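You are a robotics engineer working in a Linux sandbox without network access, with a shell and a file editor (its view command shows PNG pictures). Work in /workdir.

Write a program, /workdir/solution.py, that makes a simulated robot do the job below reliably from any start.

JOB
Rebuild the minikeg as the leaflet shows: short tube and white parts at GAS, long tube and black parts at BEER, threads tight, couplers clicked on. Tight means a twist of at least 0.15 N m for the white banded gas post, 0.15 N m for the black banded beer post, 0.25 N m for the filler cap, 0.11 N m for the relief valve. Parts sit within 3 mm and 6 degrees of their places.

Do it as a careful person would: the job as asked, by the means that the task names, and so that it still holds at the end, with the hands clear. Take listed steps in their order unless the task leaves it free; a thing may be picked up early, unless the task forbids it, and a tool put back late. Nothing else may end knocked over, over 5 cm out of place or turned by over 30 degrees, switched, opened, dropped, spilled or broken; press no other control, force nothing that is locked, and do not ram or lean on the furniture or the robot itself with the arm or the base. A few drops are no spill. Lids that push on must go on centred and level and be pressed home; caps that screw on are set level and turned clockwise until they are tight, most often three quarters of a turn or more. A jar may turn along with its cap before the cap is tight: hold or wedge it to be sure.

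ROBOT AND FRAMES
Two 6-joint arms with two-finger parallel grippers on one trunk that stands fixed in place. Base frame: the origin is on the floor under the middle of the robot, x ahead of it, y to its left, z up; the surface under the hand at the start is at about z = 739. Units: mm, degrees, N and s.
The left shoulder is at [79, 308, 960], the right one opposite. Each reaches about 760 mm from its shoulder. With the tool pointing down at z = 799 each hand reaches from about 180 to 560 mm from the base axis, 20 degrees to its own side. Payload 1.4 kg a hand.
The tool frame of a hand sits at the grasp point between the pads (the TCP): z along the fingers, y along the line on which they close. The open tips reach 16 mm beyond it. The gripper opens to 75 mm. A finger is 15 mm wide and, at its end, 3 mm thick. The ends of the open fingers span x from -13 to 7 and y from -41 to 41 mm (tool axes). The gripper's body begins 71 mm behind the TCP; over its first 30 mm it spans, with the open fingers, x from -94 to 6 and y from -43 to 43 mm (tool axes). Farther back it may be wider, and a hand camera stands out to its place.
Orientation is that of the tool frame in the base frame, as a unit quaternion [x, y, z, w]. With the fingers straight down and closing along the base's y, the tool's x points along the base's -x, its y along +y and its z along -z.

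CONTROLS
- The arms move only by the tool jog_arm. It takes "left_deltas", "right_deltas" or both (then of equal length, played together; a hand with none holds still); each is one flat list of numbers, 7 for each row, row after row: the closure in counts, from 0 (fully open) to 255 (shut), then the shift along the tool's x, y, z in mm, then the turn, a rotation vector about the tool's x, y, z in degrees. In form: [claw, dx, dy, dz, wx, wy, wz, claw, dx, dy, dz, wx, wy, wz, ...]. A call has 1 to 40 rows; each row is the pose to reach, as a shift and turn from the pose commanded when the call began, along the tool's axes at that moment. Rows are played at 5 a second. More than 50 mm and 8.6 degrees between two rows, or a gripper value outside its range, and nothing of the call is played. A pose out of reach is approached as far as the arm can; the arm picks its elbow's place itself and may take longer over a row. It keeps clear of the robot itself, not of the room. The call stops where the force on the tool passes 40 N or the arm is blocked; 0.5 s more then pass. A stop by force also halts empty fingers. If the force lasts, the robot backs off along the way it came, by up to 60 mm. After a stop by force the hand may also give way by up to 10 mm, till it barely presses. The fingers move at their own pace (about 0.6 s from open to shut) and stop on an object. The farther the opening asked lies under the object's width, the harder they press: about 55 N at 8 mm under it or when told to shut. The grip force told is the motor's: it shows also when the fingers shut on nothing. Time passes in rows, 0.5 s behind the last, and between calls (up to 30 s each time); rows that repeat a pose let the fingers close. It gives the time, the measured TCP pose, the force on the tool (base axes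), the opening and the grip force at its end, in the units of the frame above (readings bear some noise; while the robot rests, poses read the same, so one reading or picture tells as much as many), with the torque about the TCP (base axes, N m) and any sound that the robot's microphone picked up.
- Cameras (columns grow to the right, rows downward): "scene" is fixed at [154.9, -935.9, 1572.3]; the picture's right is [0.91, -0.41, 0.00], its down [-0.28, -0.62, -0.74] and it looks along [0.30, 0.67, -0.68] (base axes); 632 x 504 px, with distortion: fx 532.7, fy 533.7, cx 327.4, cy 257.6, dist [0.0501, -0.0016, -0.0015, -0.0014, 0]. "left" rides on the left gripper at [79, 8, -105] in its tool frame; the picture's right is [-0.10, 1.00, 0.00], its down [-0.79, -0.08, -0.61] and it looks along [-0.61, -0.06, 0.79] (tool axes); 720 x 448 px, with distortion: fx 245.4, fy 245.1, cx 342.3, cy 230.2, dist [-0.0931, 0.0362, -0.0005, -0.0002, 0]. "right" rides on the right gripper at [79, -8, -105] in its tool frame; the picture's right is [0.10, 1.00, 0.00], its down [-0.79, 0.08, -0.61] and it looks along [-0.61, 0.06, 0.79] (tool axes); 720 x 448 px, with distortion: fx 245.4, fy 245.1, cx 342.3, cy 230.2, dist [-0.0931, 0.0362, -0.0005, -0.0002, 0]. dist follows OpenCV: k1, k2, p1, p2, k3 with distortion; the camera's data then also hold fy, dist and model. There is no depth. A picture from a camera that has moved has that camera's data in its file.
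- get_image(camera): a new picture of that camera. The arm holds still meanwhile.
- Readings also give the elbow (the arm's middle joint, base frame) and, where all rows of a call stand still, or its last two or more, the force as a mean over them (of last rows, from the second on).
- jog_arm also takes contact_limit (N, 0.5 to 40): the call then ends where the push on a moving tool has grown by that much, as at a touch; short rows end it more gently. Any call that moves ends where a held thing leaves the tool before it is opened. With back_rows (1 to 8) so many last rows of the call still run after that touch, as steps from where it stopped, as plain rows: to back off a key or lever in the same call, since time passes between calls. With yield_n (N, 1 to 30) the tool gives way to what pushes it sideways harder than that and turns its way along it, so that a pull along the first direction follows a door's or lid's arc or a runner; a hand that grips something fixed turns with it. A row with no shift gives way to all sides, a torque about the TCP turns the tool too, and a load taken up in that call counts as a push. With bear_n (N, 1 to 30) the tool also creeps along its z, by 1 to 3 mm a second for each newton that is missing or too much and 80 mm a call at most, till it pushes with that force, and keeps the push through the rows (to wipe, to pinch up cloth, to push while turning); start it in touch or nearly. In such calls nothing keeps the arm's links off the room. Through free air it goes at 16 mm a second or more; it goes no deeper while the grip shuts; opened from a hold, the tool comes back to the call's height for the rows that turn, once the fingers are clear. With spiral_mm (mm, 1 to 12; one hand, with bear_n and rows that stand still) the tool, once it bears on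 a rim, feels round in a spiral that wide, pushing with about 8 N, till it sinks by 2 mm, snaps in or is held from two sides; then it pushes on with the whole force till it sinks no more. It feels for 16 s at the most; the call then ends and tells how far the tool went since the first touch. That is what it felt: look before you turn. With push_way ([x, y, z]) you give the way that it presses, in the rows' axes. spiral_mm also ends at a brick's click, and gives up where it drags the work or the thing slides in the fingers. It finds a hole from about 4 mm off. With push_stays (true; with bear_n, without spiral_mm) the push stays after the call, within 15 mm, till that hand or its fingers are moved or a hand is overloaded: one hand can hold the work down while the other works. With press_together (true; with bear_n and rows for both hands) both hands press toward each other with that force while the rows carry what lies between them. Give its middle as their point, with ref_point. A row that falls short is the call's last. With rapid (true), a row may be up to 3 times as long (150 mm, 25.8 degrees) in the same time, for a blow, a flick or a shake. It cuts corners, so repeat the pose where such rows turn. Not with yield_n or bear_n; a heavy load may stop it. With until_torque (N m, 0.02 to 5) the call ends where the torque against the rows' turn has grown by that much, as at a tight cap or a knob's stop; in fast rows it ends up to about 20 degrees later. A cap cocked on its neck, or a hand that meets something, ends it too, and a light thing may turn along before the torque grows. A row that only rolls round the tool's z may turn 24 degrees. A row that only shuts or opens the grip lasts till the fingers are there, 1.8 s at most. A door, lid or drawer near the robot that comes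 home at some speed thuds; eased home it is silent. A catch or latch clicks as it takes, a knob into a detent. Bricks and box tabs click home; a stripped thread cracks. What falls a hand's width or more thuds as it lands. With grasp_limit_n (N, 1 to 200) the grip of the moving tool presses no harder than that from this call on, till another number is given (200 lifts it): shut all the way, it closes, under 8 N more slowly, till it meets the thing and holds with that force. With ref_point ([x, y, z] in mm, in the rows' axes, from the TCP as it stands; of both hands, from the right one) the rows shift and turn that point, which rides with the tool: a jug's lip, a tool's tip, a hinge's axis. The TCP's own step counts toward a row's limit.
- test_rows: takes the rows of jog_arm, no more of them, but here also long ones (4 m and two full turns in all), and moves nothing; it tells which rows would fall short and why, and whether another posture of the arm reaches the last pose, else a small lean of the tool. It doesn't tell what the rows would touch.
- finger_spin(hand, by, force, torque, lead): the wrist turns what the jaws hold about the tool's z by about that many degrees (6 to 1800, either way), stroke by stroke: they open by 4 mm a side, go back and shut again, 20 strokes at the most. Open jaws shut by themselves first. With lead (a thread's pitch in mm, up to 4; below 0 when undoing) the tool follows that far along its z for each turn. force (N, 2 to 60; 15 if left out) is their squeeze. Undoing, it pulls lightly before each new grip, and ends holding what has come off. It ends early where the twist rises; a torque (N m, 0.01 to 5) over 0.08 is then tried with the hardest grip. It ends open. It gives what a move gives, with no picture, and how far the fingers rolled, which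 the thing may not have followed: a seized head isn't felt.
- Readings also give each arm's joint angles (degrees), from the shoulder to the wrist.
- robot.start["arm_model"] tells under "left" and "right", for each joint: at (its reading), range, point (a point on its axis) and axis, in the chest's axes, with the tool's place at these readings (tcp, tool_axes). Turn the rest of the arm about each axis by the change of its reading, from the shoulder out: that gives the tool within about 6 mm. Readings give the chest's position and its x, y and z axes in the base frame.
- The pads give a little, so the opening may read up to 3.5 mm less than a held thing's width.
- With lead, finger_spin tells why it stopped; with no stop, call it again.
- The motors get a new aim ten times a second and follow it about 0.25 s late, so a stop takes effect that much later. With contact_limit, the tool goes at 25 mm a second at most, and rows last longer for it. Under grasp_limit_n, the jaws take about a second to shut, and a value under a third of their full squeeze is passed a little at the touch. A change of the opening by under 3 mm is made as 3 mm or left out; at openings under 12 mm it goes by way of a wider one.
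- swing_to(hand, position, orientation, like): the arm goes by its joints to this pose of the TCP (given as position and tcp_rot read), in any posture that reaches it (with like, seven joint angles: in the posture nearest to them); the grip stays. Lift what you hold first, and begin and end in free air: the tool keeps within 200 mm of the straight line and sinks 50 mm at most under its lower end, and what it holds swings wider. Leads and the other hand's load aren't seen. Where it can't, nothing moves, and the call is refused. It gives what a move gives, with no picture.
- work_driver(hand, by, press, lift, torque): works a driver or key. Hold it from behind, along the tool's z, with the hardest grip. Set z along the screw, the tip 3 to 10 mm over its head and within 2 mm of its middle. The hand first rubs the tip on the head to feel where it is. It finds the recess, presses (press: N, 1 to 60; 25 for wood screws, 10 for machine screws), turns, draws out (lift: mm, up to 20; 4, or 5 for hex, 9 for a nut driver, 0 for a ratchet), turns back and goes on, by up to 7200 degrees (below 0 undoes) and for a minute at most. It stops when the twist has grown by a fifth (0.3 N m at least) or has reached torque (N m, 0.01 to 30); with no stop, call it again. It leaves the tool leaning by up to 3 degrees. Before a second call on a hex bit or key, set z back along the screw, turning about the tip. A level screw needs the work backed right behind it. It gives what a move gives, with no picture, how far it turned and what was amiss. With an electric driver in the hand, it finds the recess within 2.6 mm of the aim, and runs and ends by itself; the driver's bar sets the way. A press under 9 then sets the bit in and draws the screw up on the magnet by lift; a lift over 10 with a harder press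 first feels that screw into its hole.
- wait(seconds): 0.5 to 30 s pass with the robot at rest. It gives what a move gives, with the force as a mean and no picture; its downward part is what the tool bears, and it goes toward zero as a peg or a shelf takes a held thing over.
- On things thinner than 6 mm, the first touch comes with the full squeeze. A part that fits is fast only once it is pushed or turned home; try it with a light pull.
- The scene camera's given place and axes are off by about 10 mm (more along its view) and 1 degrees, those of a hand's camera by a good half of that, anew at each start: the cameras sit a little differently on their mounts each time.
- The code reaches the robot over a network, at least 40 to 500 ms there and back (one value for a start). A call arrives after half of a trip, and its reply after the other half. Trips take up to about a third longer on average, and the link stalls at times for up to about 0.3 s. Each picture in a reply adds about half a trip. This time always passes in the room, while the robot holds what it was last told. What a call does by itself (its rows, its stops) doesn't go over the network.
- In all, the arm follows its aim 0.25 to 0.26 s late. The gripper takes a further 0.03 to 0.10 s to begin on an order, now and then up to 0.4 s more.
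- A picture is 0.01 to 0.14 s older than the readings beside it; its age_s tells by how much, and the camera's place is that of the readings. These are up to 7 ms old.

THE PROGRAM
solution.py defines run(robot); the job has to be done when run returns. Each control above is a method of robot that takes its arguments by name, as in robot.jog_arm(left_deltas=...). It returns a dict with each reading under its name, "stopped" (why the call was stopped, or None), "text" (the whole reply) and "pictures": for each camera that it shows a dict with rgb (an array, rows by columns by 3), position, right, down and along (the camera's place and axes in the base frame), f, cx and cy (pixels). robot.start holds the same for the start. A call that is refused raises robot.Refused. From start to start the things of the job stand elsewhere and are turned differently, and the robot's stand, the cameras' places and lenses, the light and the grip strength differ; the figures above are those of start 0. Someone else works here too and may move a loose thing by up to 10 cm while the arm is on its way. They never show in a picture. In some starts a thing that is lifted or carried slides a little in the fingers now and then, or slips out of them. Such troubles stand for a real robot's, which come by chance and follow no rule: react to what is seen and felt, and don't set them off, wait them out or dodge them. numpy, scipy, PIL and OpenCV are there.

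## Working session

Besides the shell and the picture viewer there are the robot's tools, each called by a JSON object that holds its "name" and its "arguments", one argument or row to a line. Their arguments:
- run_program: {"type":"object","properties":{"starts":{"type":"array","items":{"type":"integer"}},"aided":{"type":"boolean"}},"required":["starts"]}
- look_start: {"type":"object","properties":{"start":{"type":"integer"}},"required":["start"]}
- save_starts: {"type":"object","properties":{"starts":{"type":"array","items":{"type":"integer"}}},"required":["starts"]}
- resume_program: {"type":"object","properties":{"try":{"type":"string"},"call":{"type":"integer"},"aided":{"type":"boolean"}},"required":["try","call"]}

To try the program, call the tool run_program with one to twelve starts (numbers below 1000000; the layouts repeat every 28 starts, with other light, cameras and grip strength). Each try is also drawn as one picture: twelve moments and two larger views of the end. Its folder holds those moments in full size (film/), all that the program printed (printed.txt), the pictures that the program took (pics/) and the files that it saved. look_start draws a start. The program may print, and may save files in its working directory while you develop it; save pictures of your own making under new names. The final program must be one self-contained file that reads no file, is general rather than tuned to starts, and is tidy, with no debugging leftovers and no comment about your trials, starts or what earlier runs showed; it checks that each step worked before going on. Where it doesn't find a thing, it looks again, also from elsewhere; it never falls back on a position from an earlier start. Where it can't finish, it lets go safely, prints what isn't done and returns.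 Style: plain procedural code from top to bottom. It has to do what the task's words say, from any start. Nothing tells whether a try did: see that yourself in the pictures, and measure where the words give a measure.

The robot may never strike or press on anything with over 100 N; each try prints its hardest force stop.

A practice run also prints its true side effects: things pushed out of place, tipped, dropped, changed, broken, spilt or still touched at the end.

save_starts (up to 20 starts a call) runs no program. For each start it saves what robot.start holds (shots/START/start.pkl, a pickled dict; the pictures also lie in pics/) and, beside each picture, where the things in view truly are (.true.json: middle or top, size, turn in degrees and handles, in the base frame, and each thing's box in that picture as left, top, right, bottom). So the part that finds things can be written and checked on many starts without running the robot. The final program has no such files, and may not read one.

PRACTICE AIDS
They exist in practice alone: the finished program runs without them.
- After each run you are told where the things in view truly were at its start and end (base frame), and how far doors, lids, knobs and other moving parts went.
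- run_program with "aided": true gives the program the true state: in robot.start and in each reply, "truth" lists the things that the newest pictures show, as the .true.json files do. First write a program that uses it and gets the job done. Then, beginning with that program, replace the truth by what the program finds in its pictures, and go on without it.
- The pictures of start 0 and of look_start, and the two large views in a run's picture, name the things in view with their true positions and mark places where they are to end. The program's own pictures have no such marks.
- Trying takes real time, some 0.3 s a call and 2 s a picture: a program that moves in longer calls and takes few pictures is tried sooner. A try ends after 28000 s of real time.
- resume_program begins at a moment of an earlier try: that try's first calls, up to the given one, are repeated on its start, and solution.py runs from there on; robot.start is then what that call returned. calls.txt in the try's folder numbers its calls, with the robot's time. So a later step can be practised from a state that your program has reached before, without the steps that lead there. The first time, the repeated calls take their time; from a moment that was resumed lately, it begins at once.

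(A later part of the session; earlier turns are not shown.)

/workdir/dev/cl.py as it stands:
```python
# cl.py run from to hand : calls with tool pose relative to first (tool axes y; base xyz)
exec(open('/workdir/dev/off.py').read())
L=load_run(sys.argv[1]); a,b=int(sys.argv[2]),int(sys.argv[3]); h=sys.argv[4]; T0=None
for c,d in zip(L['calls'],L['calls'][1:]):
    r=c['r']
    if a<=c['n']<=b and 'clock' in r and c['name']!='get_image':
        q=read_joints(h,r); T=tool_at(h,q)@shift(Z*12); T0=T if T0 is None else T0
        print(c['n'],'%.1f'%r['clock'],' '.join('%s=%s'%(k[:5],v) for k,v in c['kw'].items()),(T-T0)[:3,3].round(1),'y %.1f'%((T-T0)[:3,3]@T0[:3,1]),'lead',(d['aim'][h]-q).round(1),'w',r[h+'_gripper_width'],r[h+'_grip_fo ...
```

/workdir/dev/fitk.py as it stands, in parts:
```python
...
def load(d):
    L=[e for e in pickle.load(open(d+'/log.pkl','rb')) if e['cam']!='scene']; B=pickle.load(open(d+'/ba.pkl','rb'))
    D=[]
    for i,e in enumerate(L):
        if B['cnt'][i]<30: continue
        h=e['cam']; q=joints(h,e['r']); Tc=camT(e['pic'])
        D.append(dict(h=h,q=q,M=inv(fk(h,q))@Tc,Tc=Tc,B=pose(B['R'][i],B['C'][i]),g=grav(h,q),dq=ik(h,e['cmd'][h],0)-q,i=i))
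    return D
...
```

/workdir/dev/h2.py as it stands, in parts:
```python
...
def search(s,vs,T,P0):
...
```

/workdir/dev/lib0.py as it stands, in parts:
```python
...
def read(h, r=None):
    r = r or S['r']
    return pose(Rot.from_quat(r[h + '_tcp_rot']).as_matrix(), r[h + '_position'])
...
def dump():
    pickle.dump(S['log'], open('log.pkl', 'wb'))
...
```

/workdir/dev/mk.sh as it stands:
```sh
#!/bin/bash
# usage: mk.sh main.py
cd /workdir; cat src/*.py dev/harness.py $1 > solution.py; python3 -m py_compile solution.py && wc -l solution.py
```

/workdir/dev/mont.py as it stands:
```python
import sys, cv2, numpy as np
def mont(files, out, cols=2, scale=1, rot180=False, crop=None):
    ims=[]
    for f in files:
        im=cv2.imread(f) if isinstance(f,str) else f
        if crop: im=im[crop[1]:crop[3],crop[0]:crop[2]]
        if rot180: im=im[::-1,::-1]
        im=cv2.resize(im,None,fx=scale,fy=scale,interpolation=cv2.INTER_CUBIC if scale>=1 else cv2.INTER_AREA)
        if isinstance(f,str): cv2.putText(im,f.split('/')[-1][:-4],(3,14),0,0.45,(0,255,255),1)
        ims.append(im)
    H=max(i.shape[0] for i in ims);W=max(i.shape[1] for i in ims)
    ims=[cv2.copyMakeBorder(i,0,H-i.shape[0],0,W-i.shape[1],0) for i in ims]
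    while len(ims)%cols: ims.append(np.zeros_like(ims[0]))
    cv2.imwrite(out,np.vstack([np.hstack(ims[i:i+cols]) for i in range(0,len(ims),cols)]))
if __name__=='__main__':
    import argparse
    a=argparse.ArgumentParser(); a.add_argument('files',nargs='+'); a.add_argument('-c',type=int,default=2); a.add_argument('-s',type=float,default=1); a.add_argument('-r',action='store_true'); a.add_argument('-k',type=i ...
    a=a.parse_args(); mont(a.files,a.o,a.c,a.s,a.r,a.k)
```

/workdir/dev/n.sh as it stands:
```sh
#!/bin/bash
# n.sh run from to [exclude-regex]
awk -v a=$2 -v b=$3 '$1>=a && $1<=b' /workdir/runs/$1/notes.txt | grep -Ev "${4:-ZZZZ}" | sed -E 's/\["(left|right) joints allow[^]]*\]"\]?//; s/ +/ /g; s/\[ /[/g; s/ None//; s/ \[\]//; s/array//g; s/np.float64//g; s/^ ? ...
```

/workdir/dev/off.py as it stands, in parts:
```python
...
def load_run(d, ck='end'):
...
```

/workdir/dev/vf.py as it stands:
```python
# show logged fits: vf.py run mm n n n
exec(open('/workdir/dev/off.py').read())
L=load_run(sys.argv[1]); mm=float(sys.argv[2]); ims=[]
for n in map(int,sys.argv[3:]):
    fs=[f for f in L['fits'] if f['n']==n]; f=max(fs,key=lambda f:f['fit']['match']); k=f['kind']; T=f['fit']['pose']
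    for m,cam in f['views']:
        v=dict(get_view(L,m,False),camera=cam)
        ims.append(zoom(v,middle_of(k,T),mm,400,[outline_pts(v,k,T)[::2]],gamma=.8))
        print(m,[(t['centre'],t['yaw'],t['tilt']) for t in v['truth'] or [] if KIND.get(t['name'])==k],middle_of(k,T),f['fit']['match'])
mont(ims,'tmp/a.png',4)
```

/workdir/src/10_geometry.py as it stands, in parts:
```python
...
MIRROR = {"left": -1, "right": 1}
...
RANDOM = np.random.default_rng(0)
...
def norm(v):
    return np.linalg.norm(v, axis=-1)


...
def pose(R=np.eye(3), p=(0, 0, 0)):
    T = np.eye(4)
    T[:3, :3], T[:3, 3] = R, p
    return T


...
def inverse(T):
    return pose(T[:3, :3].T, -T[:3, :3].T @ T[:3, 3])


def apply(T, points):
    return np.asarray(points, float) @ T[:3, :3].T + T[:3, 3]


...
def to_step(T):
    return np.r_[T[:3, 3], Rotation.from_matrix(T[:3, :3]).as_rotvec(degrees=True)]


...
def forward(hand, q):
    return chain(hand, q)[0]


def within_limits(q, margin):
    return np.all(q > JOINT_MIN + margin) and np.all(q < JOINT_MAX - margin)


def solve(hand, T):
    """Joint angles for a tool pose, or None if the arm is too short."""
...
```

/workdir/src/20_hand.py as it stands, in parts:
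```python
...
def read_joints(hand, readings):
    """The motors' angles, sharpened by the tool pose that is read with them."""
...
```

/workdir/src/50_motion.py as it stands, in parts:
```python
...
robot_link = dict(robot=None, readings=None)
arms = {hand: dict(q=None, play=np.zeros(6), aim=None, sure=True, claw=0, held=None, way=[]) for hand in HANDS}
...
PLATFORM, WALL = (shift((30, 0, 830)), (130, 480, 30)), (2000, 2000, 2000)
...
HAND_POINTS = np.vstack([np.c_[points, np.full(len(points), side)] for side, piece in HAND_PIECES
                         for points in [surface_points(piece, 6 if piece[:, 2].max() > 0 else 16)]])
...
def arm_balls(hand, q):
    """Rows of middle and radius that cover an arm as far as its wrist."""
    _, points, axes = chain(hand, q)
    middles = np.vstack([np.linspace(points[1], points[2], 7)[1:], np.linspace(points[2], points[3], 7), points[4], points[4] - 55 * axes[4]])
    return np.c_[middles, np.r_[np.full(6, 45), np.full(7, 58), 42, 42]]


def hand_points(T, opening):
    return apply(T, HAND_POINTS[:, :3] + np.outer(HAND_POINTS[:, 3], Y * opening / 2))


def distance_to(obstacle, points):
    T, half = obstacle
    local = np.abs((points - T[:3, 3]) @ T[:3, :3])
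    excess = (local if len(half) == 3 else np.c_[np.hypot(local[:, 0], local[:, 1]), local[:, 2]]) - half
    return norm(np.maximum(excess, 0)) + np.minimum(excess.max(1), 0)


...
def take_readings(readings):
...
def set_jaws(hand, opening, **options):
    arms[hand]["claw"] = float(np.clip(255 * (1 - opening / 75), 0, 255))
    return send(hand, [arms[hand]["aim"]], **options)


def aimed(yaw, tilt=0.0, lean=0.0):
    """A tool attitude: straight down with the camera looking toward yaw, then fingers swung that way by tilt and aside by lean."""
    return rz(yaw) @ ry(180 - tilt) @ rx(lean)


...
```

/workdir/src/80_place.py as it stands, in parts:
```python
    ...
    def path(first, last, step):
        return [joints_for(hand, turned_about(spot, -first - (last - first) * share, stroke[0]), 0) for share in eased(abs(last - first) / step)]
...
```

```bash
cd /workdir && python3 dev/cl.py 035_start12 161 168 right;  python3 dev/cl.py 035_start10 151 158 right; python3 dev/cl.py 035_start9 332 338 left
```

```text
161 286.4 right=2 [0. 0. 0.] y 0.0 lead [-0.1  0.8  0.1 -0.5  0.2 -0. ] w 9.8 29.2 F [-2.8, -3.8, -0.1]  
162 288.5 right=7 [ 0.7  0.1 -9.2] y -0.5 lead [ 0.   0.8  0.6 -0.5  0.1 -0.1] w 9.8 29.5 F [-0.6, 0.4, 1.7]  
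165 290.4 right=3 [-0.6  2.2 -9.4] y -1.7 lead [ 0.  -0.   1.1 -0.7 -0.4  0. ] w 9.8 29.1 F [0.8, 2.3, 1.5]  
166 291.2 right=1 grasp=2 [-0.2  1.9 -9.1] y -1.7 lead [ 0.1  0.   0.6 -0.4 -0.4  0. ] w 9.8 29.0 F [5.2, 5.2, 0.3]  
167 292.2 right=1 [ -0.5   2.1 -10.1] y -1.7 lead [ 0.   0.   0.4 -0.2 -0.4 -0. ] w 24.8 0.0 F [1.9, 2.9, 1.2]  
168 294.2 right=7 [-0.9  0.7 36.6] y 0.3 lead [-0.   0.1 -0.6  0.3 -0.  -0.1] w 24.8 0.1 F [-1.3, -3.2, -1.5]  
151 288.2 right=2 [0. 0. 0.] y 0.0 lead [-0.1 -0.5  0.1 -0.2  0.1 -0.1] w 9.5 26.2 F [-1.1, -0.1, -1.6]  
152 290.2 right=6 [-0.   0.2 -9.2] y 0.2 lead [-0.   0.4  0.3 -0.2  0.  -0.1] w 9.5 25.8 F [6.1, 3.3, 2.3]  
155 293.1 right=3 [ 0.6 -0.3 -6.6] y -0.5 lead [ 0.2  0.9 -0.4  0.3  0.3  0.1] w 9.5 26.0 F [-9.6, -4.1, -2.5]  
156 294.1 right=1 grasp=2 [ 0.4  1.  -6.2] y 0.7 lead [ 0.1  0.5 -0.1  0.1  0.3  0. ] w 9.5 26.2 F [4.0, 2.3, 1.3]  
157 295.3 right=1 [ 0.6  0.5 -6.4] y 0.1 lead [ 0.1  0.5 -0.1  0.1  0.3  0.1] w 24.5 0.0 F [2.0, 0.5, 0.9]  thud
158 297.6 right=7 [ 0.7  0.2 38.5] y -0.5 lead [ 0.1  0.9 -1.1  0.9  0.  -0. ] w 24.5 0.0 F [-5.6, -2.8, -2.8]  
332 731.7 left_=9 [0. 0. 0.] y 0.0 lead [ 0.1 -0.5  0.5 -0.   0.1  0. ] w 9.7 33.2 F [5.9, -7.1, 1.0]  
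335 734.8 left_=3 [ 0.3 -0.9  4.8] y -0.4 lead [ 0.1  0.6  0.1  0.1  0.4 -0.2] w 9.7 33.3 F [0.2, -0.7, 0.3]  
336 735.9 left_=1 grasp=2 [ 0.1 -1.   4.6] y -0.6 lead [ 0.1  0.6  0.1  0.   0.4 -0.2] w 9.7 33.4 F [-2.6, 3.7, -0.1]  
337 738.0 left_=1 [-0.2 -1.3  4.9] y -1.0 lead [ 0.2  0.7  0.1  0.1  0.5 -0.2] w 24.6 0.1 F [0.6, 0.0, -0.4]  
338 740.3 left_=7 [ 0.5 -1.4 53.1] y -0.5 lead [ 0.   1.2 -1.2  0.9  0.1  0.1] w 24.6 0.1 F [-2.9, 3.4, -1.0]  
```

```bash
cd /workdir && cat > tmp/q.py <<'E'
exec(open('/workdir/dev/off.py').read())
for run in ('035_start9','035_start10','035_start2','035_start7'):
    L=load_run(run); last=None; D=[]
    V={v['n']:v for v in L['views']}
    for c in L['calls']:
        if c['name']=='get_image':
            if run[-1]=='9' and not D: print(c['r'].keys(),c['r']['text'][:200])
            v=V[c['n']]; h=v['name']
            if h=='scene' or last is None: continue
            j=json.load(open(v['file'][:-4]+'.json'))
            T=pose(Rotation.from_quat(last[h+'_tcp_rot']).as_matrix(),last[h+'_position'])
            D.append((norm(apply(T,[79,-8*MIRROR[h],-105])-j['position']),c['n'],*apply(inverse(T),j['position']),h=='left'))
        else: last=c['r']
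    D=np.array(D)
    for k in (0,1):
        d=D[D[:,-1]==k]; e=norm(d[:,2:5]-np.median(d[:,2:5],0)); print(run,np.median(d[:,2:5],0),np.percentile(e,[50,75,90,97,100]))
E
python3 tmp/q.py
```

```text
dict_keys(['stopped', 'text', 'taken', 'truth']) taken
dict_keys(['stopped', 'text', 'taken', 'truth']) taken
dict_keys(['stopped', 'text', 'taken', 'truth']) taken
dict_keys(['stopped', 'text', 'taken', 'truth']) taken
035_start9 [  78.16   -6.74 -104.11] [0.29 0.39 0.49 0.69 0.97]
035_start9 [  78.97    7.51 -103.94] [0.29 0.4  0.52 0.68 0.92]
035_start10 [  78.16   -6.74 -104.1 ] [0.29 0.36 0.45 0.53 0.69]
035_start10 [  78.97    7.62 -103.94] [0.26 0.36 0.45 0.62 1.27]
035_start2 [  78.17   -6.74 -104.11] [0.29 0.39 0.51 0.63 1.48]
035_start2 [  78.98    7.56 -104.01] [0.27 0.38 0.44 0.54 0.69]
035_start7 [  78.17   -6.73 -104.11] [0.26 0.32 0.43 0.53 1.53]
035_start7 [  78.95    7.48 -103.9 ] [0.28 0.36 0.42 0.53 0.74]
```

```bash
cd /workdir && dev/n.sh 035_start0 60 400 "anchor|box|^ *\[|CHECK" | cut -c1-110
```

```text
66 platform 0.50 945 [-0.53 0. 0.82 0. 0. 0.15]
66 room -3.00 185.00 545.00
66 survey 30 []
66 MAP ring 1 cap 2 beer po 4 gas pos 1 valve 3 beer co 6 gas cou 1 long tu 5 gas pop 2 beer po 5 short t 6
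66 PLAN short tube (None, np.int64(0), inf) ('left', ([110., -12., 0., -1., 1., 1.]), (6.0))
70 pick fit short tube 28.53 [1.69 -0.93 -0.11 0. 0.21 -0.37]
73 pick fit short tube 23.58 [-0.7 0.29 -0.9 0. 0.21 -0.03]
78 at grasp [2. 1.45 2.05 -0.72 0.55 -0.01] width 6.50
81 TROUBLE the fingers missed the short tube
120 survey 16 [[616. 184. 748.]]
121 survey 16 [[616. 184. 748.]]
121 PLAN short tube (None, np.int64(0), inf) ('left', ([112., -1., -1., 2., -2., 1.]), (6.6))
124 pick fit short tube 28.05 [-5.97 -1.43 -0.58 -0. 0.14 -1.29]
127 pick fit short tube 25.61 [0.53 1.14 -0.16 0. 0.21 0.43]
129 at grasp [3.38 0.03 3.21 -0.25 0.18 -0.06] width 0.00
132 TROUBLE the fingers missed the short tube
171 survey 16 [[613. 186. 748.]]
172 survey 16 [[613. 186. 748.]]
172 PLAN short tube (None, np.int64(0), inf) ('left', ([114., 9., 2., -1., 0., 1.]), (7.5))
175 pick fit short tube 24.90 [-2.06 -1.36 -0.36 0. 0.17 0.13]
178 pick fit short tube 26.09 [-0.57 0.25 -0.6 0. 0.28 0.58]
181 at grasp [-3.11 -0.68 -2.54 0.18 -1.32 -0.27] width 6.50
184 TROUBLE the fingers missed the short tube
221 survey 15 [[617. 185. 748.]]
222 survey 15 []
222 PLAN short tube (None, np.int64(0), inf) ('left', ([124., 10., 3., 0., 0., 2.]), (7.5))
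225 pick fit short tube 17.67 [-5.35 0.14 -0.59 0. 0.11 0.66]
228 pick fit short tube 21.50 [-0.22 -1.13 -1.4 0. 0.14 -0.29]
231 at grasp [1.78 0.14 0.19 0.01 0.08 -0.17] width 5.80
234 TROUBLE the fingers missed the short tube
271 survey 15 [[618. 180. 748.]]
272 survey 15 [[618. 180. 748.]]
272 PLAN short tube (None, np.int64(0), inf) ('left', ([115., 3., -1., -1., -2., -1.]), (10.1))
275 pick fit short tube 29.54 [-0.53 0.3 -2.02 -0. 0.25 -2.82]
278 pick fit short tube 25.97 [-0.22 0.36 -0.68 -0. 0.26 0.44]
282 at grasp [-2.6 -1.99 -1.09 0.29 -1.08 -0.77] width 6.50
285 TROUBLE the fingers missed the short tube
324 survey 16 [[619. 181. 748.]]
325 survey 16 [[619. 181. 748.]]
325 PLAN short tube (None, np.int64(0), inf) ('left', ([114., -0., -2., -0., 1., -2.]), (7.7))
328 pick fit short tube 31.33 [-1.64 3.21 -0.72 0. 0.2 -4.1 ]
331 pick fit short tube 30.45 [-0.06 0.81 -0.69 -0. 0.26 0.09]
336 at grasp [-0.7 0.5 -2.72 -0.44 -0.22 -0.05] width 11.50
343 PLAN short tube ('left', ([-62, -12]), (7.7)) ('left', ([-62, -12]), (7.7))
346 pick fit short tube 10.99 [6.62 -2.01 -0.49 -0. -0.17 0.48]
349 pick fit short tube 18.96 [0.24 0.01 -1.47 -0. 0. -0.27]
351 at grasp [0.21 -2.06 -2.01 0.3 -0.05 -0.14] width 11.20
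358 held fit -12.79 [0.14 1.45 -1.08 -0.1 -0.19 -0.14]
358 versus short tube end [-48.15 -30.87 29.52] tilt 2/17 err [-7.63 -2.3 7.51]
366 held fit -9.41 [-0.67 1.12 0.33 -0.08 -1.09 -0.02]
366 versus short tube end [-47.19 -30.41 28.49] tilt 1/17 err [-7.75 -2.21 5.49]
374 held fit -13.53 [0.08 0.4 -0.23 0.07 1.32 -0.11]
374 versus short tube end [-46.02 -29.13 32.68] tilt 2/18 err [-8.1 -0.7 6.67]
382 held fit -4.31 [1.18 0.21 -1.69 -0.41 0.73 -0.87]
382 versus short tube end [-47.63 -28.99 32.47] tilt 1/18 err [-7.89 -1.28 7.47]
383 TROUBLE the short tube doesn't go into its place
```

```bash
cd /workdir && dev/n.sh 035_start1 160 500 "anchor|box|^ *\[|CHECK|survey" | cut -c1-110 | head -32;  echo; dev/n.sh 035_start10 284 700 "anchor|box|^ *\[|CHECK|held|versus|turned|test|TRUTH|lower" | cut -c1-110; python3 dev/vf.py 035_start1 45 $(grep "pick fit beer poppet" runs/035_start1/notes.txt | awk '{print $1}' | head -7); cp tmp/a.png tmp/b.png
```

```text
162 pick fit gas poppet 51.04 [0.41 0.51 -0.08 0.05 0.07 -0. ]
166 at grasp [0.43 0.01 -0.34 -0.43 -0.02 0.04] width 9.90
173 held fit 30.59 [-0.33 -0.46 0.95 -0.03 -0.88 -0.05]
173 versus poppet end [-47.21 -27.76 28.74] tilt 1/0 err [0.06 -0.13 0.24]
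179 held fit 45.77 [0.09 -0.1 0.04 -0.01 -0.14 0.16]
179 versus poppet end [-48.51 -27.95 18.11] tilt 1/1 err [0.23 1.06 -0.39]
188 lower 9 tip [-0.25 -0.35 11.95] axis [-0.82 -0.66] F [0.4, -0.3, 1.9] w 9.90
190 held fit 45.28 [-0.11 -0.14 0.22 -0.09 0.07 -0.06]
190 versus poppet end [-48.18 -28.04 11.92] tilt 1/1 err [0.53 0.97 -0.59]
191 lower 9 tip [-0.37 -0.41 10.02] axis [-0.15 -0.35] F [-1.7, -1.7, -0.1] w 9.90
196 inspect poppet 65/9.0 70/8.6
196 versus poppet end [-48.72 -28.37 8.61] tilt 1/0 err [0.14 0.7 -0.89]
196 PLAN beer poppet ('left', ([-42, 0]), (28.8)) ('right', ([111., 5., 0., -2., 1., -0.]), (7.7))
200 pick fit beer poppet 12.20 [11.02 1.77 0.01 -0. 0.24 12.8 ]
203 pick fit beer poppet 3.64 [2.17 0.15 -0.03 0. 0.32 1.13]
203 TROUBLE the beer poppet isn't where it was
243 PLAN beer poppet ('right', ([30, 0]), (7.3)) ('right', ([30, 0]), (7.3))
246 pick fit beer poppet 14.87 [2.59 3.36 0.12 -0.09 0.1 -0. ]
249 pick fit beer poppet 13.26 [-0.01 -1.35 -0.18 -0.15 -0.24 0. ]
251 at grasp [2.77 0.92 -0.44 0.31 0.37 0.23] width 0.00
254 TROUBLE the fingers missed the beer poppet
293 PLAN beer poppet ('right', ([30, 0]), (7.3)) ('right', ([30, 0]), (7.3))
296 pick fit beer poppet 15.32 [-3.94 -0.1 -0.26 -0.17 0.06 0. ]
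299 pick fit beer poppet 9.43 [-0.48 0.79 -0.21 -0.02 -0.03 0. ]
303 at grasp [-0.69 -0.71 -0.4 0.57 0.28 -0.12] width 0.00
306 TROUBLE the fingers missed the beer poppet
366 PLAN beer poppet ('left', ([-42, 0]), (28.8)) ('left', ([-73., 4., -1., -1., -0., -0.]), (6.7))
369 pick fit beer poppet 41.05 [-1.18 -0.56 -0.05 -0. -0.06 -1.28]
372 pick fit beer poppet 52.23 [-0.63 0.47 0.05 0. -0.14 -1.01]
378 at grasp [5.94 -14.15 3.15 3.09 0.28 0.71] width 0.00
381 TROUBLE the fingers missed the beer poppet
420 PLAN beer poppet ('right', ([30, 0]), (7.3)) ('right', ([30, 0]), (7.3))

287 pick fit beer poppet 41.89 [-10.16 -4.63 -0.11 -0.08 -0.05 -0. ]
290 pick fit beer poppet 37.88 [2.98 -0.84 0.08 0.07 -0.03 0. ]
296 at grasp [-6.35 3.34 31.85 3.64 -0.69 -4.45] width 0.00
299 TROUBLE the fingers missed the beer poppet
337 survey 16 [[154. -130. 755.]
337 survey 16 [[154. -130. 755.]
337 PLAN beer poppet ('right', ([-42, 0]), (11.9)) ('right', ([-42, 0]), (11.9))
340 pick fit beer poppet 72.40 [0.07 -1.33 -0.12 -0.03 0.09 0. ]
343 pick fit beer poppet 58.80 [-0.52 1.29 -0.03 -0.05 0.46 -0. ]
349 at grasp [-0.71 1.53 22.7 -6.65 0.09 7.03] width 0.00
352 TROUBLE the fingers missed the beer poppet
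390 survey 16 [[154. -131. 755.]
390 survey 16 [[154. -131. 755.]
390 PLAN beer poppet ('right', ([-42, 0]), (15.5)) ('right', ([-42., 0., -6., 2., 0., -1.]), (6.7))
393 pick fit beer poppet 68.35 [-1.95 -0.22 -0.07 0.18 -0.17 0. ]
396 pick fit beer poppet 64.62 [0.07 2.19 -0.08 -0.08 -0.02 0. ]
400 at grasp [0.81 0.73 -0.66 0.02 0.05 -0.15] width 9.50
407 PLAN beer poppet ('right', ([-42, 0]), (6.7)) ('right', ([-42, 0]), (6.7))
410 pick fit beer poppet 90.31 [1.84 2.36 -1.2 -0. 0.18 0.5 ]
413 pick fit beer poppet 90.73 [-0.62 1.02 -0.25 -0. -0.18 -1.07]
416 at grasp [-0.32 0.6 -0.3 0.09 -0.13 -0.12] width 9.50
439 inspect poppet 133/9.2 133/9.1
439 PLAN gas post (None, np.int64(0), inf) ('left', ([72., -6., -0., 0., 0., 0.]), (6.4))
443 pick fit gas post 57.76 [0.29 1.74 -2.41 -0. -0.36 -0.81]
446 pick fit gas post 65.64 [0.69 -0.41 -2.82 -0. -1.07 -0.21]
448 at grasp [0.2 -0.27 -0.11 -0.1 -0.07 0.27] width 24.50
455 PLAN gas post ('right', ([-48, 0]), (6.4)) ('right', ([-48, 0]), (6.4))
459 pick fit gas post 79.07 [-1.68 5.06 -2.8 -0. -0.05 -0.95]
462 pick fit gas post 66.29 [-1.33 0.13 -0.61 -0. -0.58 -0.02]
466 at grasp [1.44 -0.03 1.05 -0.6 -0.27 0.17] width 23.80
493 inspect gas post 101/4.6 102/4.5
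493 stroke right 12 10.00
549 inspect gas post 60/-0.3 60/-0.2
549 PLAN beer post (None, np.int64(0), inf) (None, np.int64(0), inf)
549 PLAN beer post (None, np.int64(0), inf) (None, np.int64(0), inf)
549 PLAN beer post (None, np.int64(0), inf) (None, np.int64(0), inf)
549 PLAN beer post (None, np.int64(0), inf) (None, np.int64(0), inf)
549 TROUBLE no way to take the beer post
587 survey 16 [[155. -130. 755.]]
587 survey 16 [[155. -130. 755.]]
587 PLAN beer post (None, np.int64(0), inf) ('right', ([15., -24., -8., 5., 1., -1.]), (6.1))
589 TROUBLE stopped on the way: out of reach
595 PLAN beer post (None, np.int64(0), inf) ('right', ([24., -25., -8., 5., 1., -0.]), (6.3))
597 TROUBLE stopped on the way: out of reach
603 PLAN beer post (None, np.int64(0), inf) ('right', ([19., -24., -8., 5., 0., 1.]), (6.6))
605 TROUBLE stopped on the way: out of reach
611 PLAN beer post (None, np.int64(0), inf) ('right', ([-6., -24., -8., 5., 3., 0.]), (6.3))
613 TROUBLE stopped on the way: out of reach
619 PLAN beer post (None, np.int64(0), inf) ('right', ([-22., -27., 5., 5., -6., -0.]), (27.1))
621 TROUBLE stopped on the way: out of reach
200 [([254.0, 35.0, 745.0], -14.0, 90), ([424.0, -110.0, 892.0], 62.0, 0)] [246.17  47.57 746.89] 12.198924883497828
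203 [([254.0, 35.0, 745.0], -14.0, 90), ([424.0, -110.0, 892.0], 62.0, 0)] [246.15  49.75 746.85] 3.638288303070091
246 [([254.0, 35.0, 745.0], -14.0, 90), ([424.0, -110.0, 892.0], 62.0, 0)] [242.02  34.84 755.  ] 14.87483815650747
249 [([254.0, 35.0, 745.0], -14.0, 90), ([424.0, -110.0, 892.0], 62.0, 0)] [243.37  35.03 754.74] 13.26478975692519
296 [([254.0, 35.0, 745.0], -14.0, 90), ([424.0, -110.0, 892.0], 62.0, 0)] [246.07  38.67 754.62] 15.315509908240221
299 [([254.0, 35.0, 745.0], -14.0, 90), ([424.0, -110.0, 892.0], 62.0, 0)] [247.    38.29 754.59] 9.433999761093123
369 [([254.0, 35.0, 745.0], -14.0, 90), ([424.0, -110.0, 892.0], 62.0, 0)] [244.04  36.34 746.84] 41.05240827527838
```

View /workdir/tmp/a.png

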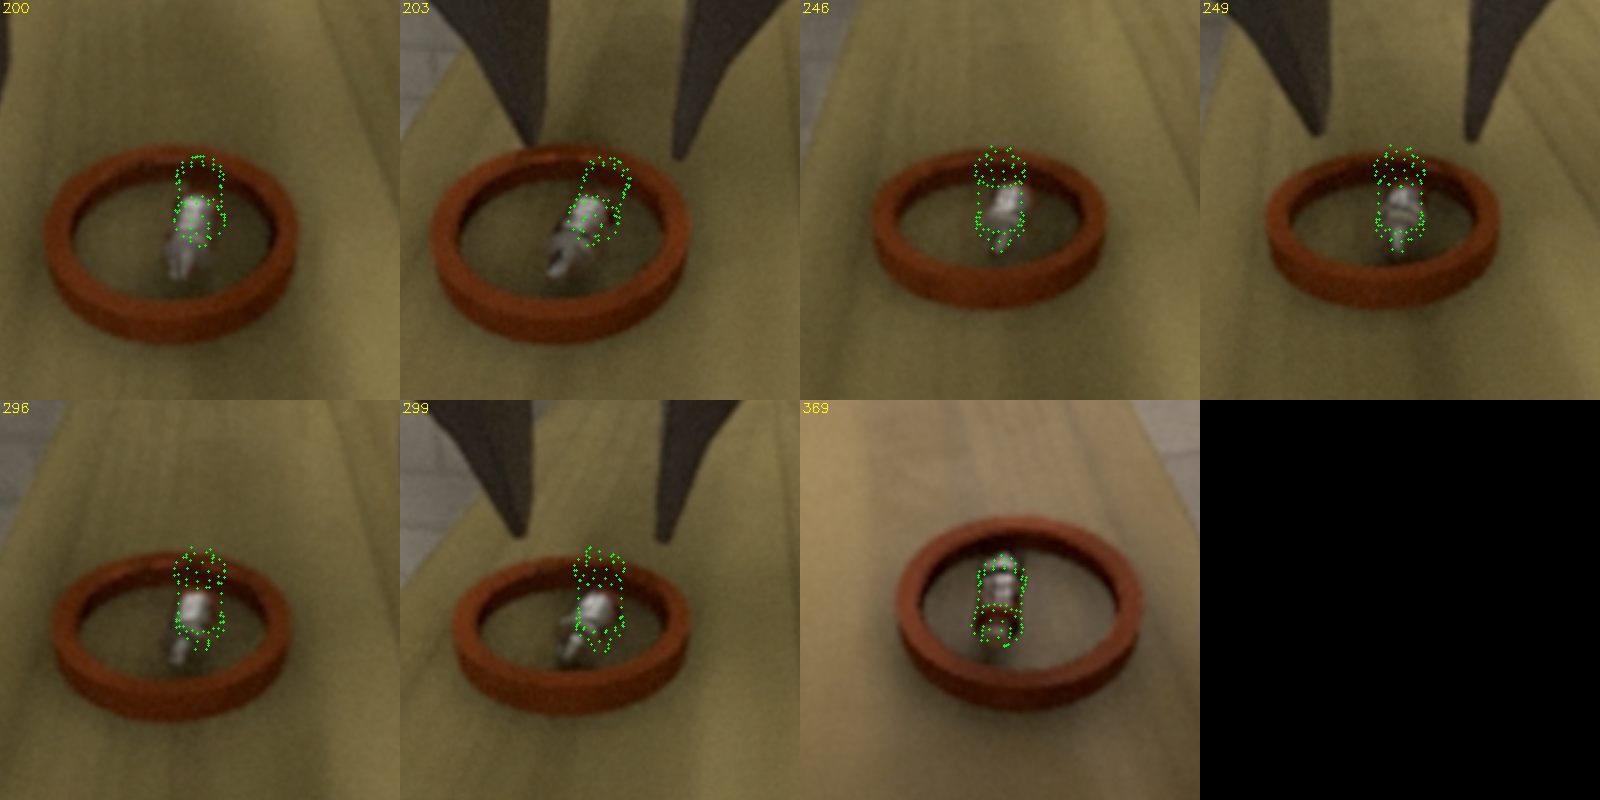

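```bash
cd /workdir && cat > tmp/q.py <<'E'
exec(open('/workdir/dev/off.py').read())
for run in sorted(glob.glob('runs/03[45]*')):
    if not os.path.exists(run+'/ck_end.pkl'): continue
    L=load_run(run); last=-9
    for c in L['calls']:
        r=c['r']
        if 'out of reach' in r['text'] or 'short' in r['text']:
            h='left' if 'left_deltas' in c['kw'] else 'right'; q=read_joints(h,r); T=forward(h,q); H=hand_points(T,r[h+'_gripper_width']); d=distance_to(PLATFORM,H); B=arm_balls(h,q)
            if c['n']>last+1: print(run[5:],c['n'],h,q.round(),T[:3,3].round(),'w',r[h+'_gripper_width'],'d %.0f'%d.min(),HAND_POINTS[d.argmin()].round(),H[d.argmin()].round(),'arm %.0f'%(distance_to(PLATFORM,B[3:,:3])-B[3:,3]).min(),[l[:230] for l in r['text'].split('\n') if 'reach' in l])
            last=c['n']
E
python3 tmp/q.py; grep -l test_rows dev/*.py
```

```text
034_start6 655 left [ 11.   5. 157.  27.  10. -71.] [202. 255. 784.] w 35.1 d 2 [  8.  27. -53.   1.] [162. 264. 841.] arm 59 ["left hand out of reach, approached as far as the arm can: row 3 (row 3: the arm would meet the robot's body; short by 6.0 mm and 4.0 degrees)"]
034_start6 657 left [ 11.   5. 157.  27.  10. -71.] [202. 255. 784.] w 35.1 d 2 [  8.  27. -53.   1.] [162. 264. 841.] arm 59 ["left hand out of reach, approached as far as the arm can: row 1 (row 1: the arm would meet the robot's body; short by 7.0 mm and 1.0 degrees)"]
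035_start10 289 right [-22.  29. 127.  54.  12. -24.] [ 181. -405.  810.] w 23.5 d 7 [ 4.  3. 16.  1.] [ 167. -391.  799.] arm 119 ["right hand out of reach, approached as far as the arm can: row 2 (row 2: the arm would meet the robot's body; short by 7.0 mm and 1.0 degrees)"]
035_start10 291 right [-22.  29. 127.  54.  12. -24.] [ 181. -405.  810.] w 23.5 d 7 [ 4.  3. 16.  1.] [ 167. -391.  799.] arm 119 ["right hand out of reach, approached as far as the arm can: row 1 (row 1: the arm would meet the robot's body; short by 6.0 mm and 2.0 degrees)"]
035_start10 344 right [ 46.  54.  93.  72. -22.  24.] [177. -68. 796.] w 25.0 d 8 [5. 2. 6. 1.] [166. -56. 795.] arm 120 ["right hand out of reach, approached as far as the arm can: row 1 (row 1: the arm would meet the robot's body; short by 5.0 mm and 2.0 degrees)"]
035_start10 589 right [ 37.  20. 122.  57. -13.  32.] [ 182. -134.  843.] w 63.0 d 10 [ 4.  3. 16.  1.] [170. -99. 830.] arm 132 ["right hand out of reach, approached as far as the arm can: row 10 (row 10: the arm would meet the robot's body; short by 20.0 mm and 0.0 degrees)"]
035_start10 597 right [ 37.  21. 122.  56. -13.  33.] [ 182. -131.  842.] w 63.0 d 10 [ 4.  3. 16.  1.] [170. -97. 829.] arm 132 ["right hand out of reach, approached as far as the arm can: row 11 (row 11: the arm would meet the robot's body; short by 21.0 mm and 0.0 degrees)"]
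035_start10 605 right [ 37.  20. 121.  58. -13.  32.] [ 181. -131.  849.] w 62.0 d 9 [ 4.  3. 16.  1.] [169. -97. 836.] arm 136 ["right hand out of reach, approached as far as the arm can: row 11 (row 11: the arm would meet the robot's body; short by 28.0 mm and 0.0 degrees)"]
035_start10 613 right [ 37.  22. 122.  55. -13.  32.] [ 182. -132.  836.] w 63.0 d 10 [ 4.  3. 16.  1.] [170. -97. 823.] arm 128 ["right hand out of reach, approached as far as the arm can: row 11 (row 11: the arm would meet the robot's body; short by 16.0 mm and 0.0 degrees)"]
035_start10 621 right [ 37.  18. 124.  54. -13.  35.] [ 180. -133.  842.] w 64.0 d 10 [ 4. -3. 16. -1.] [ 170. -168.  828.] arm 130 ["right hand out of reach, approached as far as the arm can: row 11 (row 11: the arm would meet the robot's body; short by 20.0 mm and 0.0 degrees)"]
dev/m6.py
```

```bash
cd /workdir && cat dev/m6.py; grep -l test_rows runs/*/calls.txt; head -c 1500 runs/023_start10/printed.txt; cat dev/p2.py
```

```text
def main(robot):
    robot_link['robot']=robot; take_readings(robot.start); out=[]
    for op in (40,0):
      for hand in ('right',):
        set_jaws(hand,op)
        for yaw,tilt,lean in [(0,0,0),(0,-15,0),(0,-25,0),(0,-35,0),(90,0,0),(90,0,20),(90,0,-20),(90,0,-40),(90,0,-55),(130,40,0),(150,50,0),(170,50,0),(120,30,-30),(-40,-30,0)]:
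          for z in (750,):
            R=aimed(yaw,tilt,lean); back=inverse(forward(hand,arms[hand]['aim']))
            Ts=[pose(aimed(yaw/2),(320,-130,900)),pose(R,(320,-130,800)),pose(R,(300,-130,z))]+[pose(R,(x,-130,z)) for x in range(290,109,-5)]
            r=robot.test_rows(**{hand+'_deltas':np.ravel([np.r_[arms[hand]['claw'],to_step(back@T)] for T in Ts]).tolist()})
            out.append((hand,op,yaw,tilt,lean,z,r['text'],{k:v for k,v in r.items() if k not in('text','pictures')}))
    pickle.dump(out,open('probe.pkl','wb'))
runs/023_start10/calls.txt
runs/023_start6/calls.txt
cpu 0 real 14 calls 30
exec(open('/workdir/dev/off.py').read())
base=dict(obstacles)
GOAL={'short tube':(GAS,15),'long tube':(BEER,15),'poppet':(GAS,17),'poppet2':(BEER,17),'gas post':(GAS,15),'beer post':(BEER,15),'ring':(NECK,23),'cap':(NECK,23),'valve':(NECK,36),'gas coupler':(GAS,41),'beer coupler':(BEER,41)}
FIT={'gas post':('gas post',GAS,0),'beer post':('beer post',BEER,0),'poppet':('poppet',GAS,10.5),'poppet2':('poppet',BEER,10.5),'cap':('cap',NECK,8.5),'valve':('valve',NECK,28.5),'gas coupler':('gas coupler',GAS,21)}
def setup(s):
    th=start_truth(s); k=[t for t in th if t['name']=='minikeg'][0]
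    st=pickle.load(open(f'shots/{s}/start.pkl','rb')); take_readings(st)
    keg['pose']=pose(rz(k['yaw']),np.array(k['centre'])+[0,0,53]); keg['fitted']=[]
    obstacles.clear(); obstacles.update(base); parts.clear(); del obstacles['unseen'],obstacles['beyond']
    obstacles['bench']=(shift((500,0,bench_z()-100)),(900,1500,100))
    for t in th:
        if t['name'] in KIND: k=KIND[t['name']]; put_down_on_map(k+('2' if k in parts else ''),k,truth_pose(t,np.eye(4)))
        elif t['name']!='minikeg': obstacles[t['name']]=(pose(rz(t['yaw']),t['centre']),np.array(t['size'])/2)
if __name__=='__main__':
  for s in eval(sys.argv[1]):
    setup(s); out=[]; t=time.time()
    for name,(place,mouth) in GOAL.items():
        if name not in parts: continue
        o=''
        try:
          for k in range(3):
            plan=plan_move(name,parts[name]['pose'],on_keg(place,mouth))
            if plan['cost']<12: break
            plan=plan_detour(name,on_keg(place,mouth)); o+='D%s%.0f'%(plan['hand'][0],plan['style'][0]); o+='[%.0f]'%clearance(plan['hand'],joints_for(plan['hand'],plan['tool']),surroundings(plan['hand'],('bench',name),False),plan['opening']); put_down_on_map(name,parts[name]['kind'],plan['goal'])
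          o+='%s%s/%.0f'%(plan['hand'][0],plan['style'][0],plan['cost'])
        except KeyError: o+='FAIL'
        out.append(o); del obstacles[name]
        if name in FIT: keg['fitted'].append(FIT[name])
    print(s,'%.0fs'%(time.time()-t),' '.join(out),flush=True)
```

```bash
cd /workdir && cat > dev/m6.py <<'E'
def main(robot):
    robot_link['robot']=robot; take_readings(robot.start); out=[]; hand='right'
    for op in (70,45,22):
        set_jaws(hand,op); n=0
        while n<170:
            R=aimed(RANDOM.uniform(-180,180),RANDOM.uniform(-45,60),RANDOM.uniform(-12,12)); y=RANDOM.uniform(-200,50); z=RANDOM.uniform(750,860) if n%2 else 760
            xs=np.arange(330,60,-1.); d=np.array([distance_to(PLATFORM,hand_points(pose(R,(x,y,z)),op)).min() for x in xs[::3]]); x0=xs[::3][np.argmax(d<0)]
            Ts=[pose(R,(x,y,z)) for x in np.arange(x0+60,x0-10,-2)]
            qs=[solve(hand,T) for T in Ts]
            if any(q is None or not within_limits(q,3) for q in qs) or d.min()>0: continue
            back=inverse(forward(hand,arms[hand]['aim'])); pre=[forward(hand,q) for q in np.linspace(arms[hand]['aim'],qs[0],5)[1:-1]]
            try: r=robot.test_rows(**{hand+'_deltas':np.ravel([np.r_[arms[hand]['claw'],to_step(back@T)] for T in pre+Ts]).tolist()})
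            except robot.Refused as e: continue
            out.append((op,pre+Ts,r['text'],{k:v for k,v in r.items() if k not in('text','pictures')})); n+=1
    pickle.dump(out,open('probe.pkl','wb'))
E
dev/mk.sh dev/m6.py
```

```text
2268 solution.py
```

{"name": "run_program", "arguments": {
  "starts": [6],
  "aided": true
}}

```text
start 6: the program ran to its end; ended at 204 s after 513 calls; force stops 0; side effects: none; picture: runs/036_start6/film.png
truly, at the start (base frame, mm): minikeg middle [344.0, -79.0, 812.0], turned 111.0 degrees; short gas tube middle [570.0, 8.0, 762.0], turned 16.0 degrees; poppet valve middle [486.0, -11.0, 749.0], turned -137.0 degrees; long beer tube middle [478.0, 216.0, 807.0], turned -89.0 degrees; poppet valve middle [270.0, 286.0, 749.0], turned 18.0 degrees; sealing ring middle [247.0, -296.0, 740.0], turned 80.0 degrees; white banded gas post middle [626.0, 195.0, 748.0], turned 25.0 degrees; gas coupler middle [541.0, -96.0, 749.0], turned 36.0 degrees; black banded beer post middle [401.0, 335.0, 748.0], turned -53.0 degrees; beer coupler middle [414.0, -350.0, 749.0], turned -12.0 degrees; filler cap middle [416.0, -424.0, 750.0], turned -83.0 degrees; relief valve middle [200.0, 252.0, 746.0], turned -6.0 degrees; parts block middle [368.0, 180.0, 745.0], turned -91.0 degrees; tube rack middle [479.0, 184.0, 754.0], turned -89.0 degrees
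truly, at the end (base frame, mm): minikeg middle [344.0, -79.0, 812.0], turned 111.0 degrees; short gas tube middle [570.0, 8.0, 762.0], turned 16.0 degrees; poppet valve middle [486.0, -11.0, 749.0], turned -137.0 degrees; long beer tube middle [478.0, 216.0, 807.0], turned -89.0 degrees; poppet valve middle [270.0, 286.0, 749.0], turned 18.0 degrees; sealing ring middle [247.0, -296.0, 740.0], turned 80.0 degrees; white banded gas post middle [626.0, 195.0, 748.0], turned 25.0 degrees; gas coupler middle [541.0, -96.0, 749.0], turned 36.0 degrees; black banded beer post middle [401.0, 335.0, 748.0], turned -53.0 degrees; beer coupler middle [414.0, -350.0, 749.0], turned -12.0 degrees; filler cap middle [416.0, -424.0, 750.0], turned -83.0 degrees; relief valve middle [200.0, 252.0, 746.0], turned -6.0 degrees; parts block middle [368.0, 180.0, 745.0], turned -91.0 degrees; tube rack middle [479.0, 184.0, 754.0], turned -89.0 degrees
cpu 9 real 231 calls 513 MB 114
```

```bash
cd /workdir && cat > tmp/q.py <<'E'
exec(open('/workdir/dev/off.py').read())
import re
P=pickle.load(open('runs/036_start6/probe.pkl','rb'))
print(P[0][2][:400],P[0][3].keys())
D=[]
for op,Ts,t,r in P:
    m=re.search(r"rows? (\d+)[^(]*\(?.*?would meet the robot's body",t)
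    if not m: continue
    k=int(m.group(1))-1
    if k<4: continue
    T=Ts[k]; H=hand_points(T,op); d=distance_to(PLATFORM,H)
    D.append((op,d.min()+1,*HAND_POINTS[d.argmin()],*H[d.argmin()],*T[0,:3]))
D=np.array(D); print(len(D))
import collections
G=collections.defaultdict(list)
for d in D: G[tuple((np.abs(d[2:5])*np.sign(d[2:5])**[1,0,1]/15).round().astype(int)*15)].append((d[0],d[1]))
for k in sorted(G,key=lambda k:-k[2]):
    g=np.array(G[k]); print([int(x) for x in k],len(g),*['%d: %.0f..%.0f'%(op,g[g[:,0]==op,1].min(),g[g[:,0]==op,1].max()) for op in (70,45,22) if (g[:,0]==op).any()])
E
python3 tmp/q.py
```

```text
right hand would fall short: row 34, 35, 36, 37, 38 (row 34: the arm would meet the robot's body; short by 5.0 mm and 0.0 degrees; no clear posture reaches the last pose from here; it does with the tool turned by [-2.0, 30.0, -2.0] degrees about the base axes) dict_keys(['stopped', 'right hand would fall short', 'truth'])
367
[0, 0, 15] 22 70: 0..6 45: 2..7 22: 2..4
[-15, 0, 15] 6 45: -2..1 22: 0..1
[0, 0, 0] 13 70: 1..6 45: 1..6 22: 1..6
[-30, 0, 0] 2 70: -1..-1 45: 2..2
[-15, 0, 0] 2 45: 2..2
[0, 0, -15] 2 70: 1..5
[-30, 0, -15] 1 70: 0..0
[0, 15, -15] 6 70: 3..5 45: 3..7 22: 1..2
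[-30, 15, -15] 3 70: -0..1 45: 5..5
[-45, 15, -30] 4 70: 0..2 22: 3..3
[-60, 15, -30] 1 70: 3..3
[0, 15, -30] 8 70: 2..44 45: 1..3 22: 5..5
[0, 0, -30] 1 45: 8..8
[-60, 15, -45] 6 70: 4..4 45: 3..3 22: 3..6
[0, 15, -45] 15 70: 1..8 45: 1..3 22: 1..7
[15, 30, -60] 74 70: -2..4 45: -3..3 22: -2..3
[-15, 30, -60] 1 70: 1..1
[-90, 30, -60] 25 70: -4..5 45: -3..3 22: -3..-1
[-75, 30, -60] 6 70: 0..8 45: 2..5
[0, 30, -60] 5 70: -1..1 22: 1..2
[-90, 0, -60] 1 70: 8..8
[15, 45, -60] 20 22: -7..0
[-90, 45, -60] 10 22: -6..4
[-60, 45, -60] 3 22: -3..2
[15, 0, -60] 1 22: -1..-1
[-15, 45, -60] 3 22: -6..-1
[-45, 45, -60] 1 22: -2..-2
[15, 30, -75] 18 70: -4..6 45: -4..-1
[-90, 30, -75] 15 70: -4..4 45: -3..-1 22: 0..0
[-75, 45, -75] 1 22: 0..0
[15, 45, -105] 4 70: 4..4 45: -9..-8 22: -6..-6
[-90, 45, -105] 8 70: -8..3 45: 0..3 22: -8..-1
[90, 15, -105] 6 45: -3..-2 22: -4..-0
[105, 15, -120] 40 70: -7..1 45: -7..2 22: -5..2
[45, 15, -135] 3 70: 11..11 22: 4..8
[90, 15, -135] 15 70: 1..4 45: 0..1 22: -0..6
[45, 0, -135] 5 70: 3..9 45: 3..5 22: 2..2
[75, 15, -135] 3 70: 10..10 22: 8..11
[-75, 15, -165] 2 70: -1..-1 45: -2..-2
[-60, 30, -165] 1 70: -3..-3
[-15, 30, -165] 1 45: -5..-5
[-60, 30, -180] 2 22: -4..-4
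[-75, 30, -195] 1 45: -7..-7
```

```bash
cd /workdir && for k in "short tube" "long tube" poppet "gas post" "beer post" ring cap valve "gas coupler" "beer coupler"; do echo "$k:" $(cat runs/03[45]*/notes.txt | grep "inspect $k" | sed -E "s/.*inspect $k ([^ ]*) .*/\1/"); done;  for k in "short tube" "long tube" poppet "gas post" "beer post" ring cap valve "gas coupler" "beer coupler"; do echo "held $k:" $(cat runs/03[45]*/notes.txt | grep -B1 "versus $k" | grep "held fit" | awk '{printf "%d\n", $5}' | sort -n | head -12); echo "pick $k:" $(cat runs/03[45]*/notes.txt | grep -E "pick fit (gas |beer )?$k" | sed -E "s/.*$k ([-0-9]*).*/\1/" | sort -n | head -14); done; dev/n.sh 035_start11 130 175 | grep -E "inspect|anchor" | tail -12; python3 dev/vf.py 035_start11 75 $(grep "inspect long" runs/035_start11/notes.txt | awk '{print $1}')
```

```text
short tube: 11/-36.5 10/-36.1 15/-36.7 21/-36.2 13/-36.2 21/-36.5 9/-36.0 17/-36.1 16/-36.2 11/-36.3 8/-36.0
long tube: 14/-114.1 15/-114.8 15/-114.4 20/-114.3 22/-114.2 4/-112.7 0/-113.0 4/-114.2 -1/-114.1 11/-114.0 8/-114.3 23/-114.0 20/-114.1
poppet: 79/9.2 76/9.2 94/9.3 90/9.5 104/9.6 82/9.7 65/9.0 9/22.8 119/8.8 133/9.2 -4/5.5 -9/4.2 -24/9.0 -25/10.1 77/9.3 91/9.0 101/9.3 75/9.5 98/9.9 -16/9.2 -23/11.1 -20/9.7 -8/9.6 -12/6.9 -9/8.3 -14/10.3 -2/6.8
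gas post: 83/3.9 47/0.0 111/4.4 71/-0.1 81/4.3 79/0.1 101/4.6 60/-0.3 78/4.0 76/0.1 109/3.8 60/0.1
beer post: 103/7.4 59/-0.3 102/7.3 52/-0.4 99/7.3 53/-0.2 108/4.1 61/-0.2 52/4.5 59/-0.0
ring: 278/-0.2 226/-1.0 256/-0.1 267/0.0 244/-1.1
cap: 129/12.8 52/8.1 118/14.0 44/8.5 126/14.0 75/8.6 117/13.8 73/8.9 117/13.7 70/8.4
valve: 317/30.9 172/27.2 120/29.2 148/27.5 329/31.1 171/27.7 117/29.6 156/27.4
gas coupler: 83/27.6 58/26.5 78/27.9 54/26.8 77/27.1 46/27.1 76/27.3 47/26.8
beer coupler: 96/27.3 49/26.3 49/26.7 66/26.7 73/27.2 75/25.9 82/27.0 65/26.1
held short tube: -13 -12 -9 -4 24 29 32 33 35 35 35 36
pick short tube: 10 13 15 15 17 18 21 21 23 24 25 25 25 26
held long tube: 58 62 65 78 80 82 86 92 96 96 106 107
pick long tube: 9 13 14 19 21 21 23 25 26 27 30 33 40 42
held poppet: 15 16 20 21 25 25 27 28 30 30 30 30
pick poppet: 3 9 12 13 13 13 14 14 15 16 17 22 25 27
held gas post: 78 78 79 79 80 81 83 85 86 86 93 94
pick gas post: 38 41 45 46 49 53 55 57 60 62 65 65 66 69
held beer post: 52 56 60 62 62 72 78 80 84 85 87 87
pick beer post: 6 19 23 31 43 43 44 46 47 50 52 52 54 58
held ring: 320 358 371 372 374 377 378 383 391 392 392 392
pick ring: 221 223 223 224 226 226 236 243 248 248
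held cap: 60 61 71 73 74 76 77 77 77 81 81 82
pick cap: -41 59 61 78 81 82 83 83 85 92 95
held valve: 225 226 243 243 283 285 289 301 302 304 312 319
pick valve: -10 103 111 116 116 118 122 126 130 131 134 134 137 161
held gas coupler: 12 31 32 35 40 41 51 57 60 66 70 72
pick gas coupler: 45 50 52 55 55 61 63 65 66 67 67 70 72 72
held beer coupler: 21 24 36 40 46 47 48 57 60 79 85 88
pick beer coupler: 34 48 55 55 66 67 68 72 73 73 75 75 82 83
145 anchor left 0.64 131 [-0.61 1.79 2.32 -0.09 -0.46 0.1 ]
145 anchor right 0.83 285 [-0.36 0.82 0.15 -0.05 0. 0.07]
145 inspect long tube 4/-112.7 -53/15.1
149 anchor left 0.00 0 [0. 0. 0. 0. 0. 0.]
149 anchor right 0.80 141 [-0.42 0.78 1.18 0.18 -0.11 0.16]
149 inspect long tube 0/-113.0 -10/15.4
153 anchor left 0.26 191 [4.19 4. 1.46 0.64 -0.93 -0.47]
153 anchor right 0.72 84 [1.42 -1.43 -0.75 -0.05 0.19 0.24]
153 inspect long tube 4/-114.2 -1/15.0
157 anchor left 0.00 0 [0. 0. 0. 0. 0. 0.]
157 anchor right 0.76 295 [-0.85 0.63 0.73 -0.04 -0.01 -0.03]
157 inspect long tube -1/-114.1 -15/15.5
144 [([446.0, -230.0, 825.0], -144.0, 0)] [ 437.8  -220.45  829.44] 4.052045313975878
145 [([446.0, -230.0, 825.0], -144.0, 0)] [ 437.8  -220.45  829.44] 4.052045313975878
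149 [([446.0, -230.0, 825.0], -144.0, 0)] [ 437.86 -220.42  829.18] 0.0
153 [([446.0, -230.0, 825.0], -144.0, 0)] [ 437.82 -220.47  827.95] 4.171283345682277
157 [([446.0, -230.0, 825.0], -144.0, 0)] [ 437.81 -220.4   828.04] -0.5357583884197081
```

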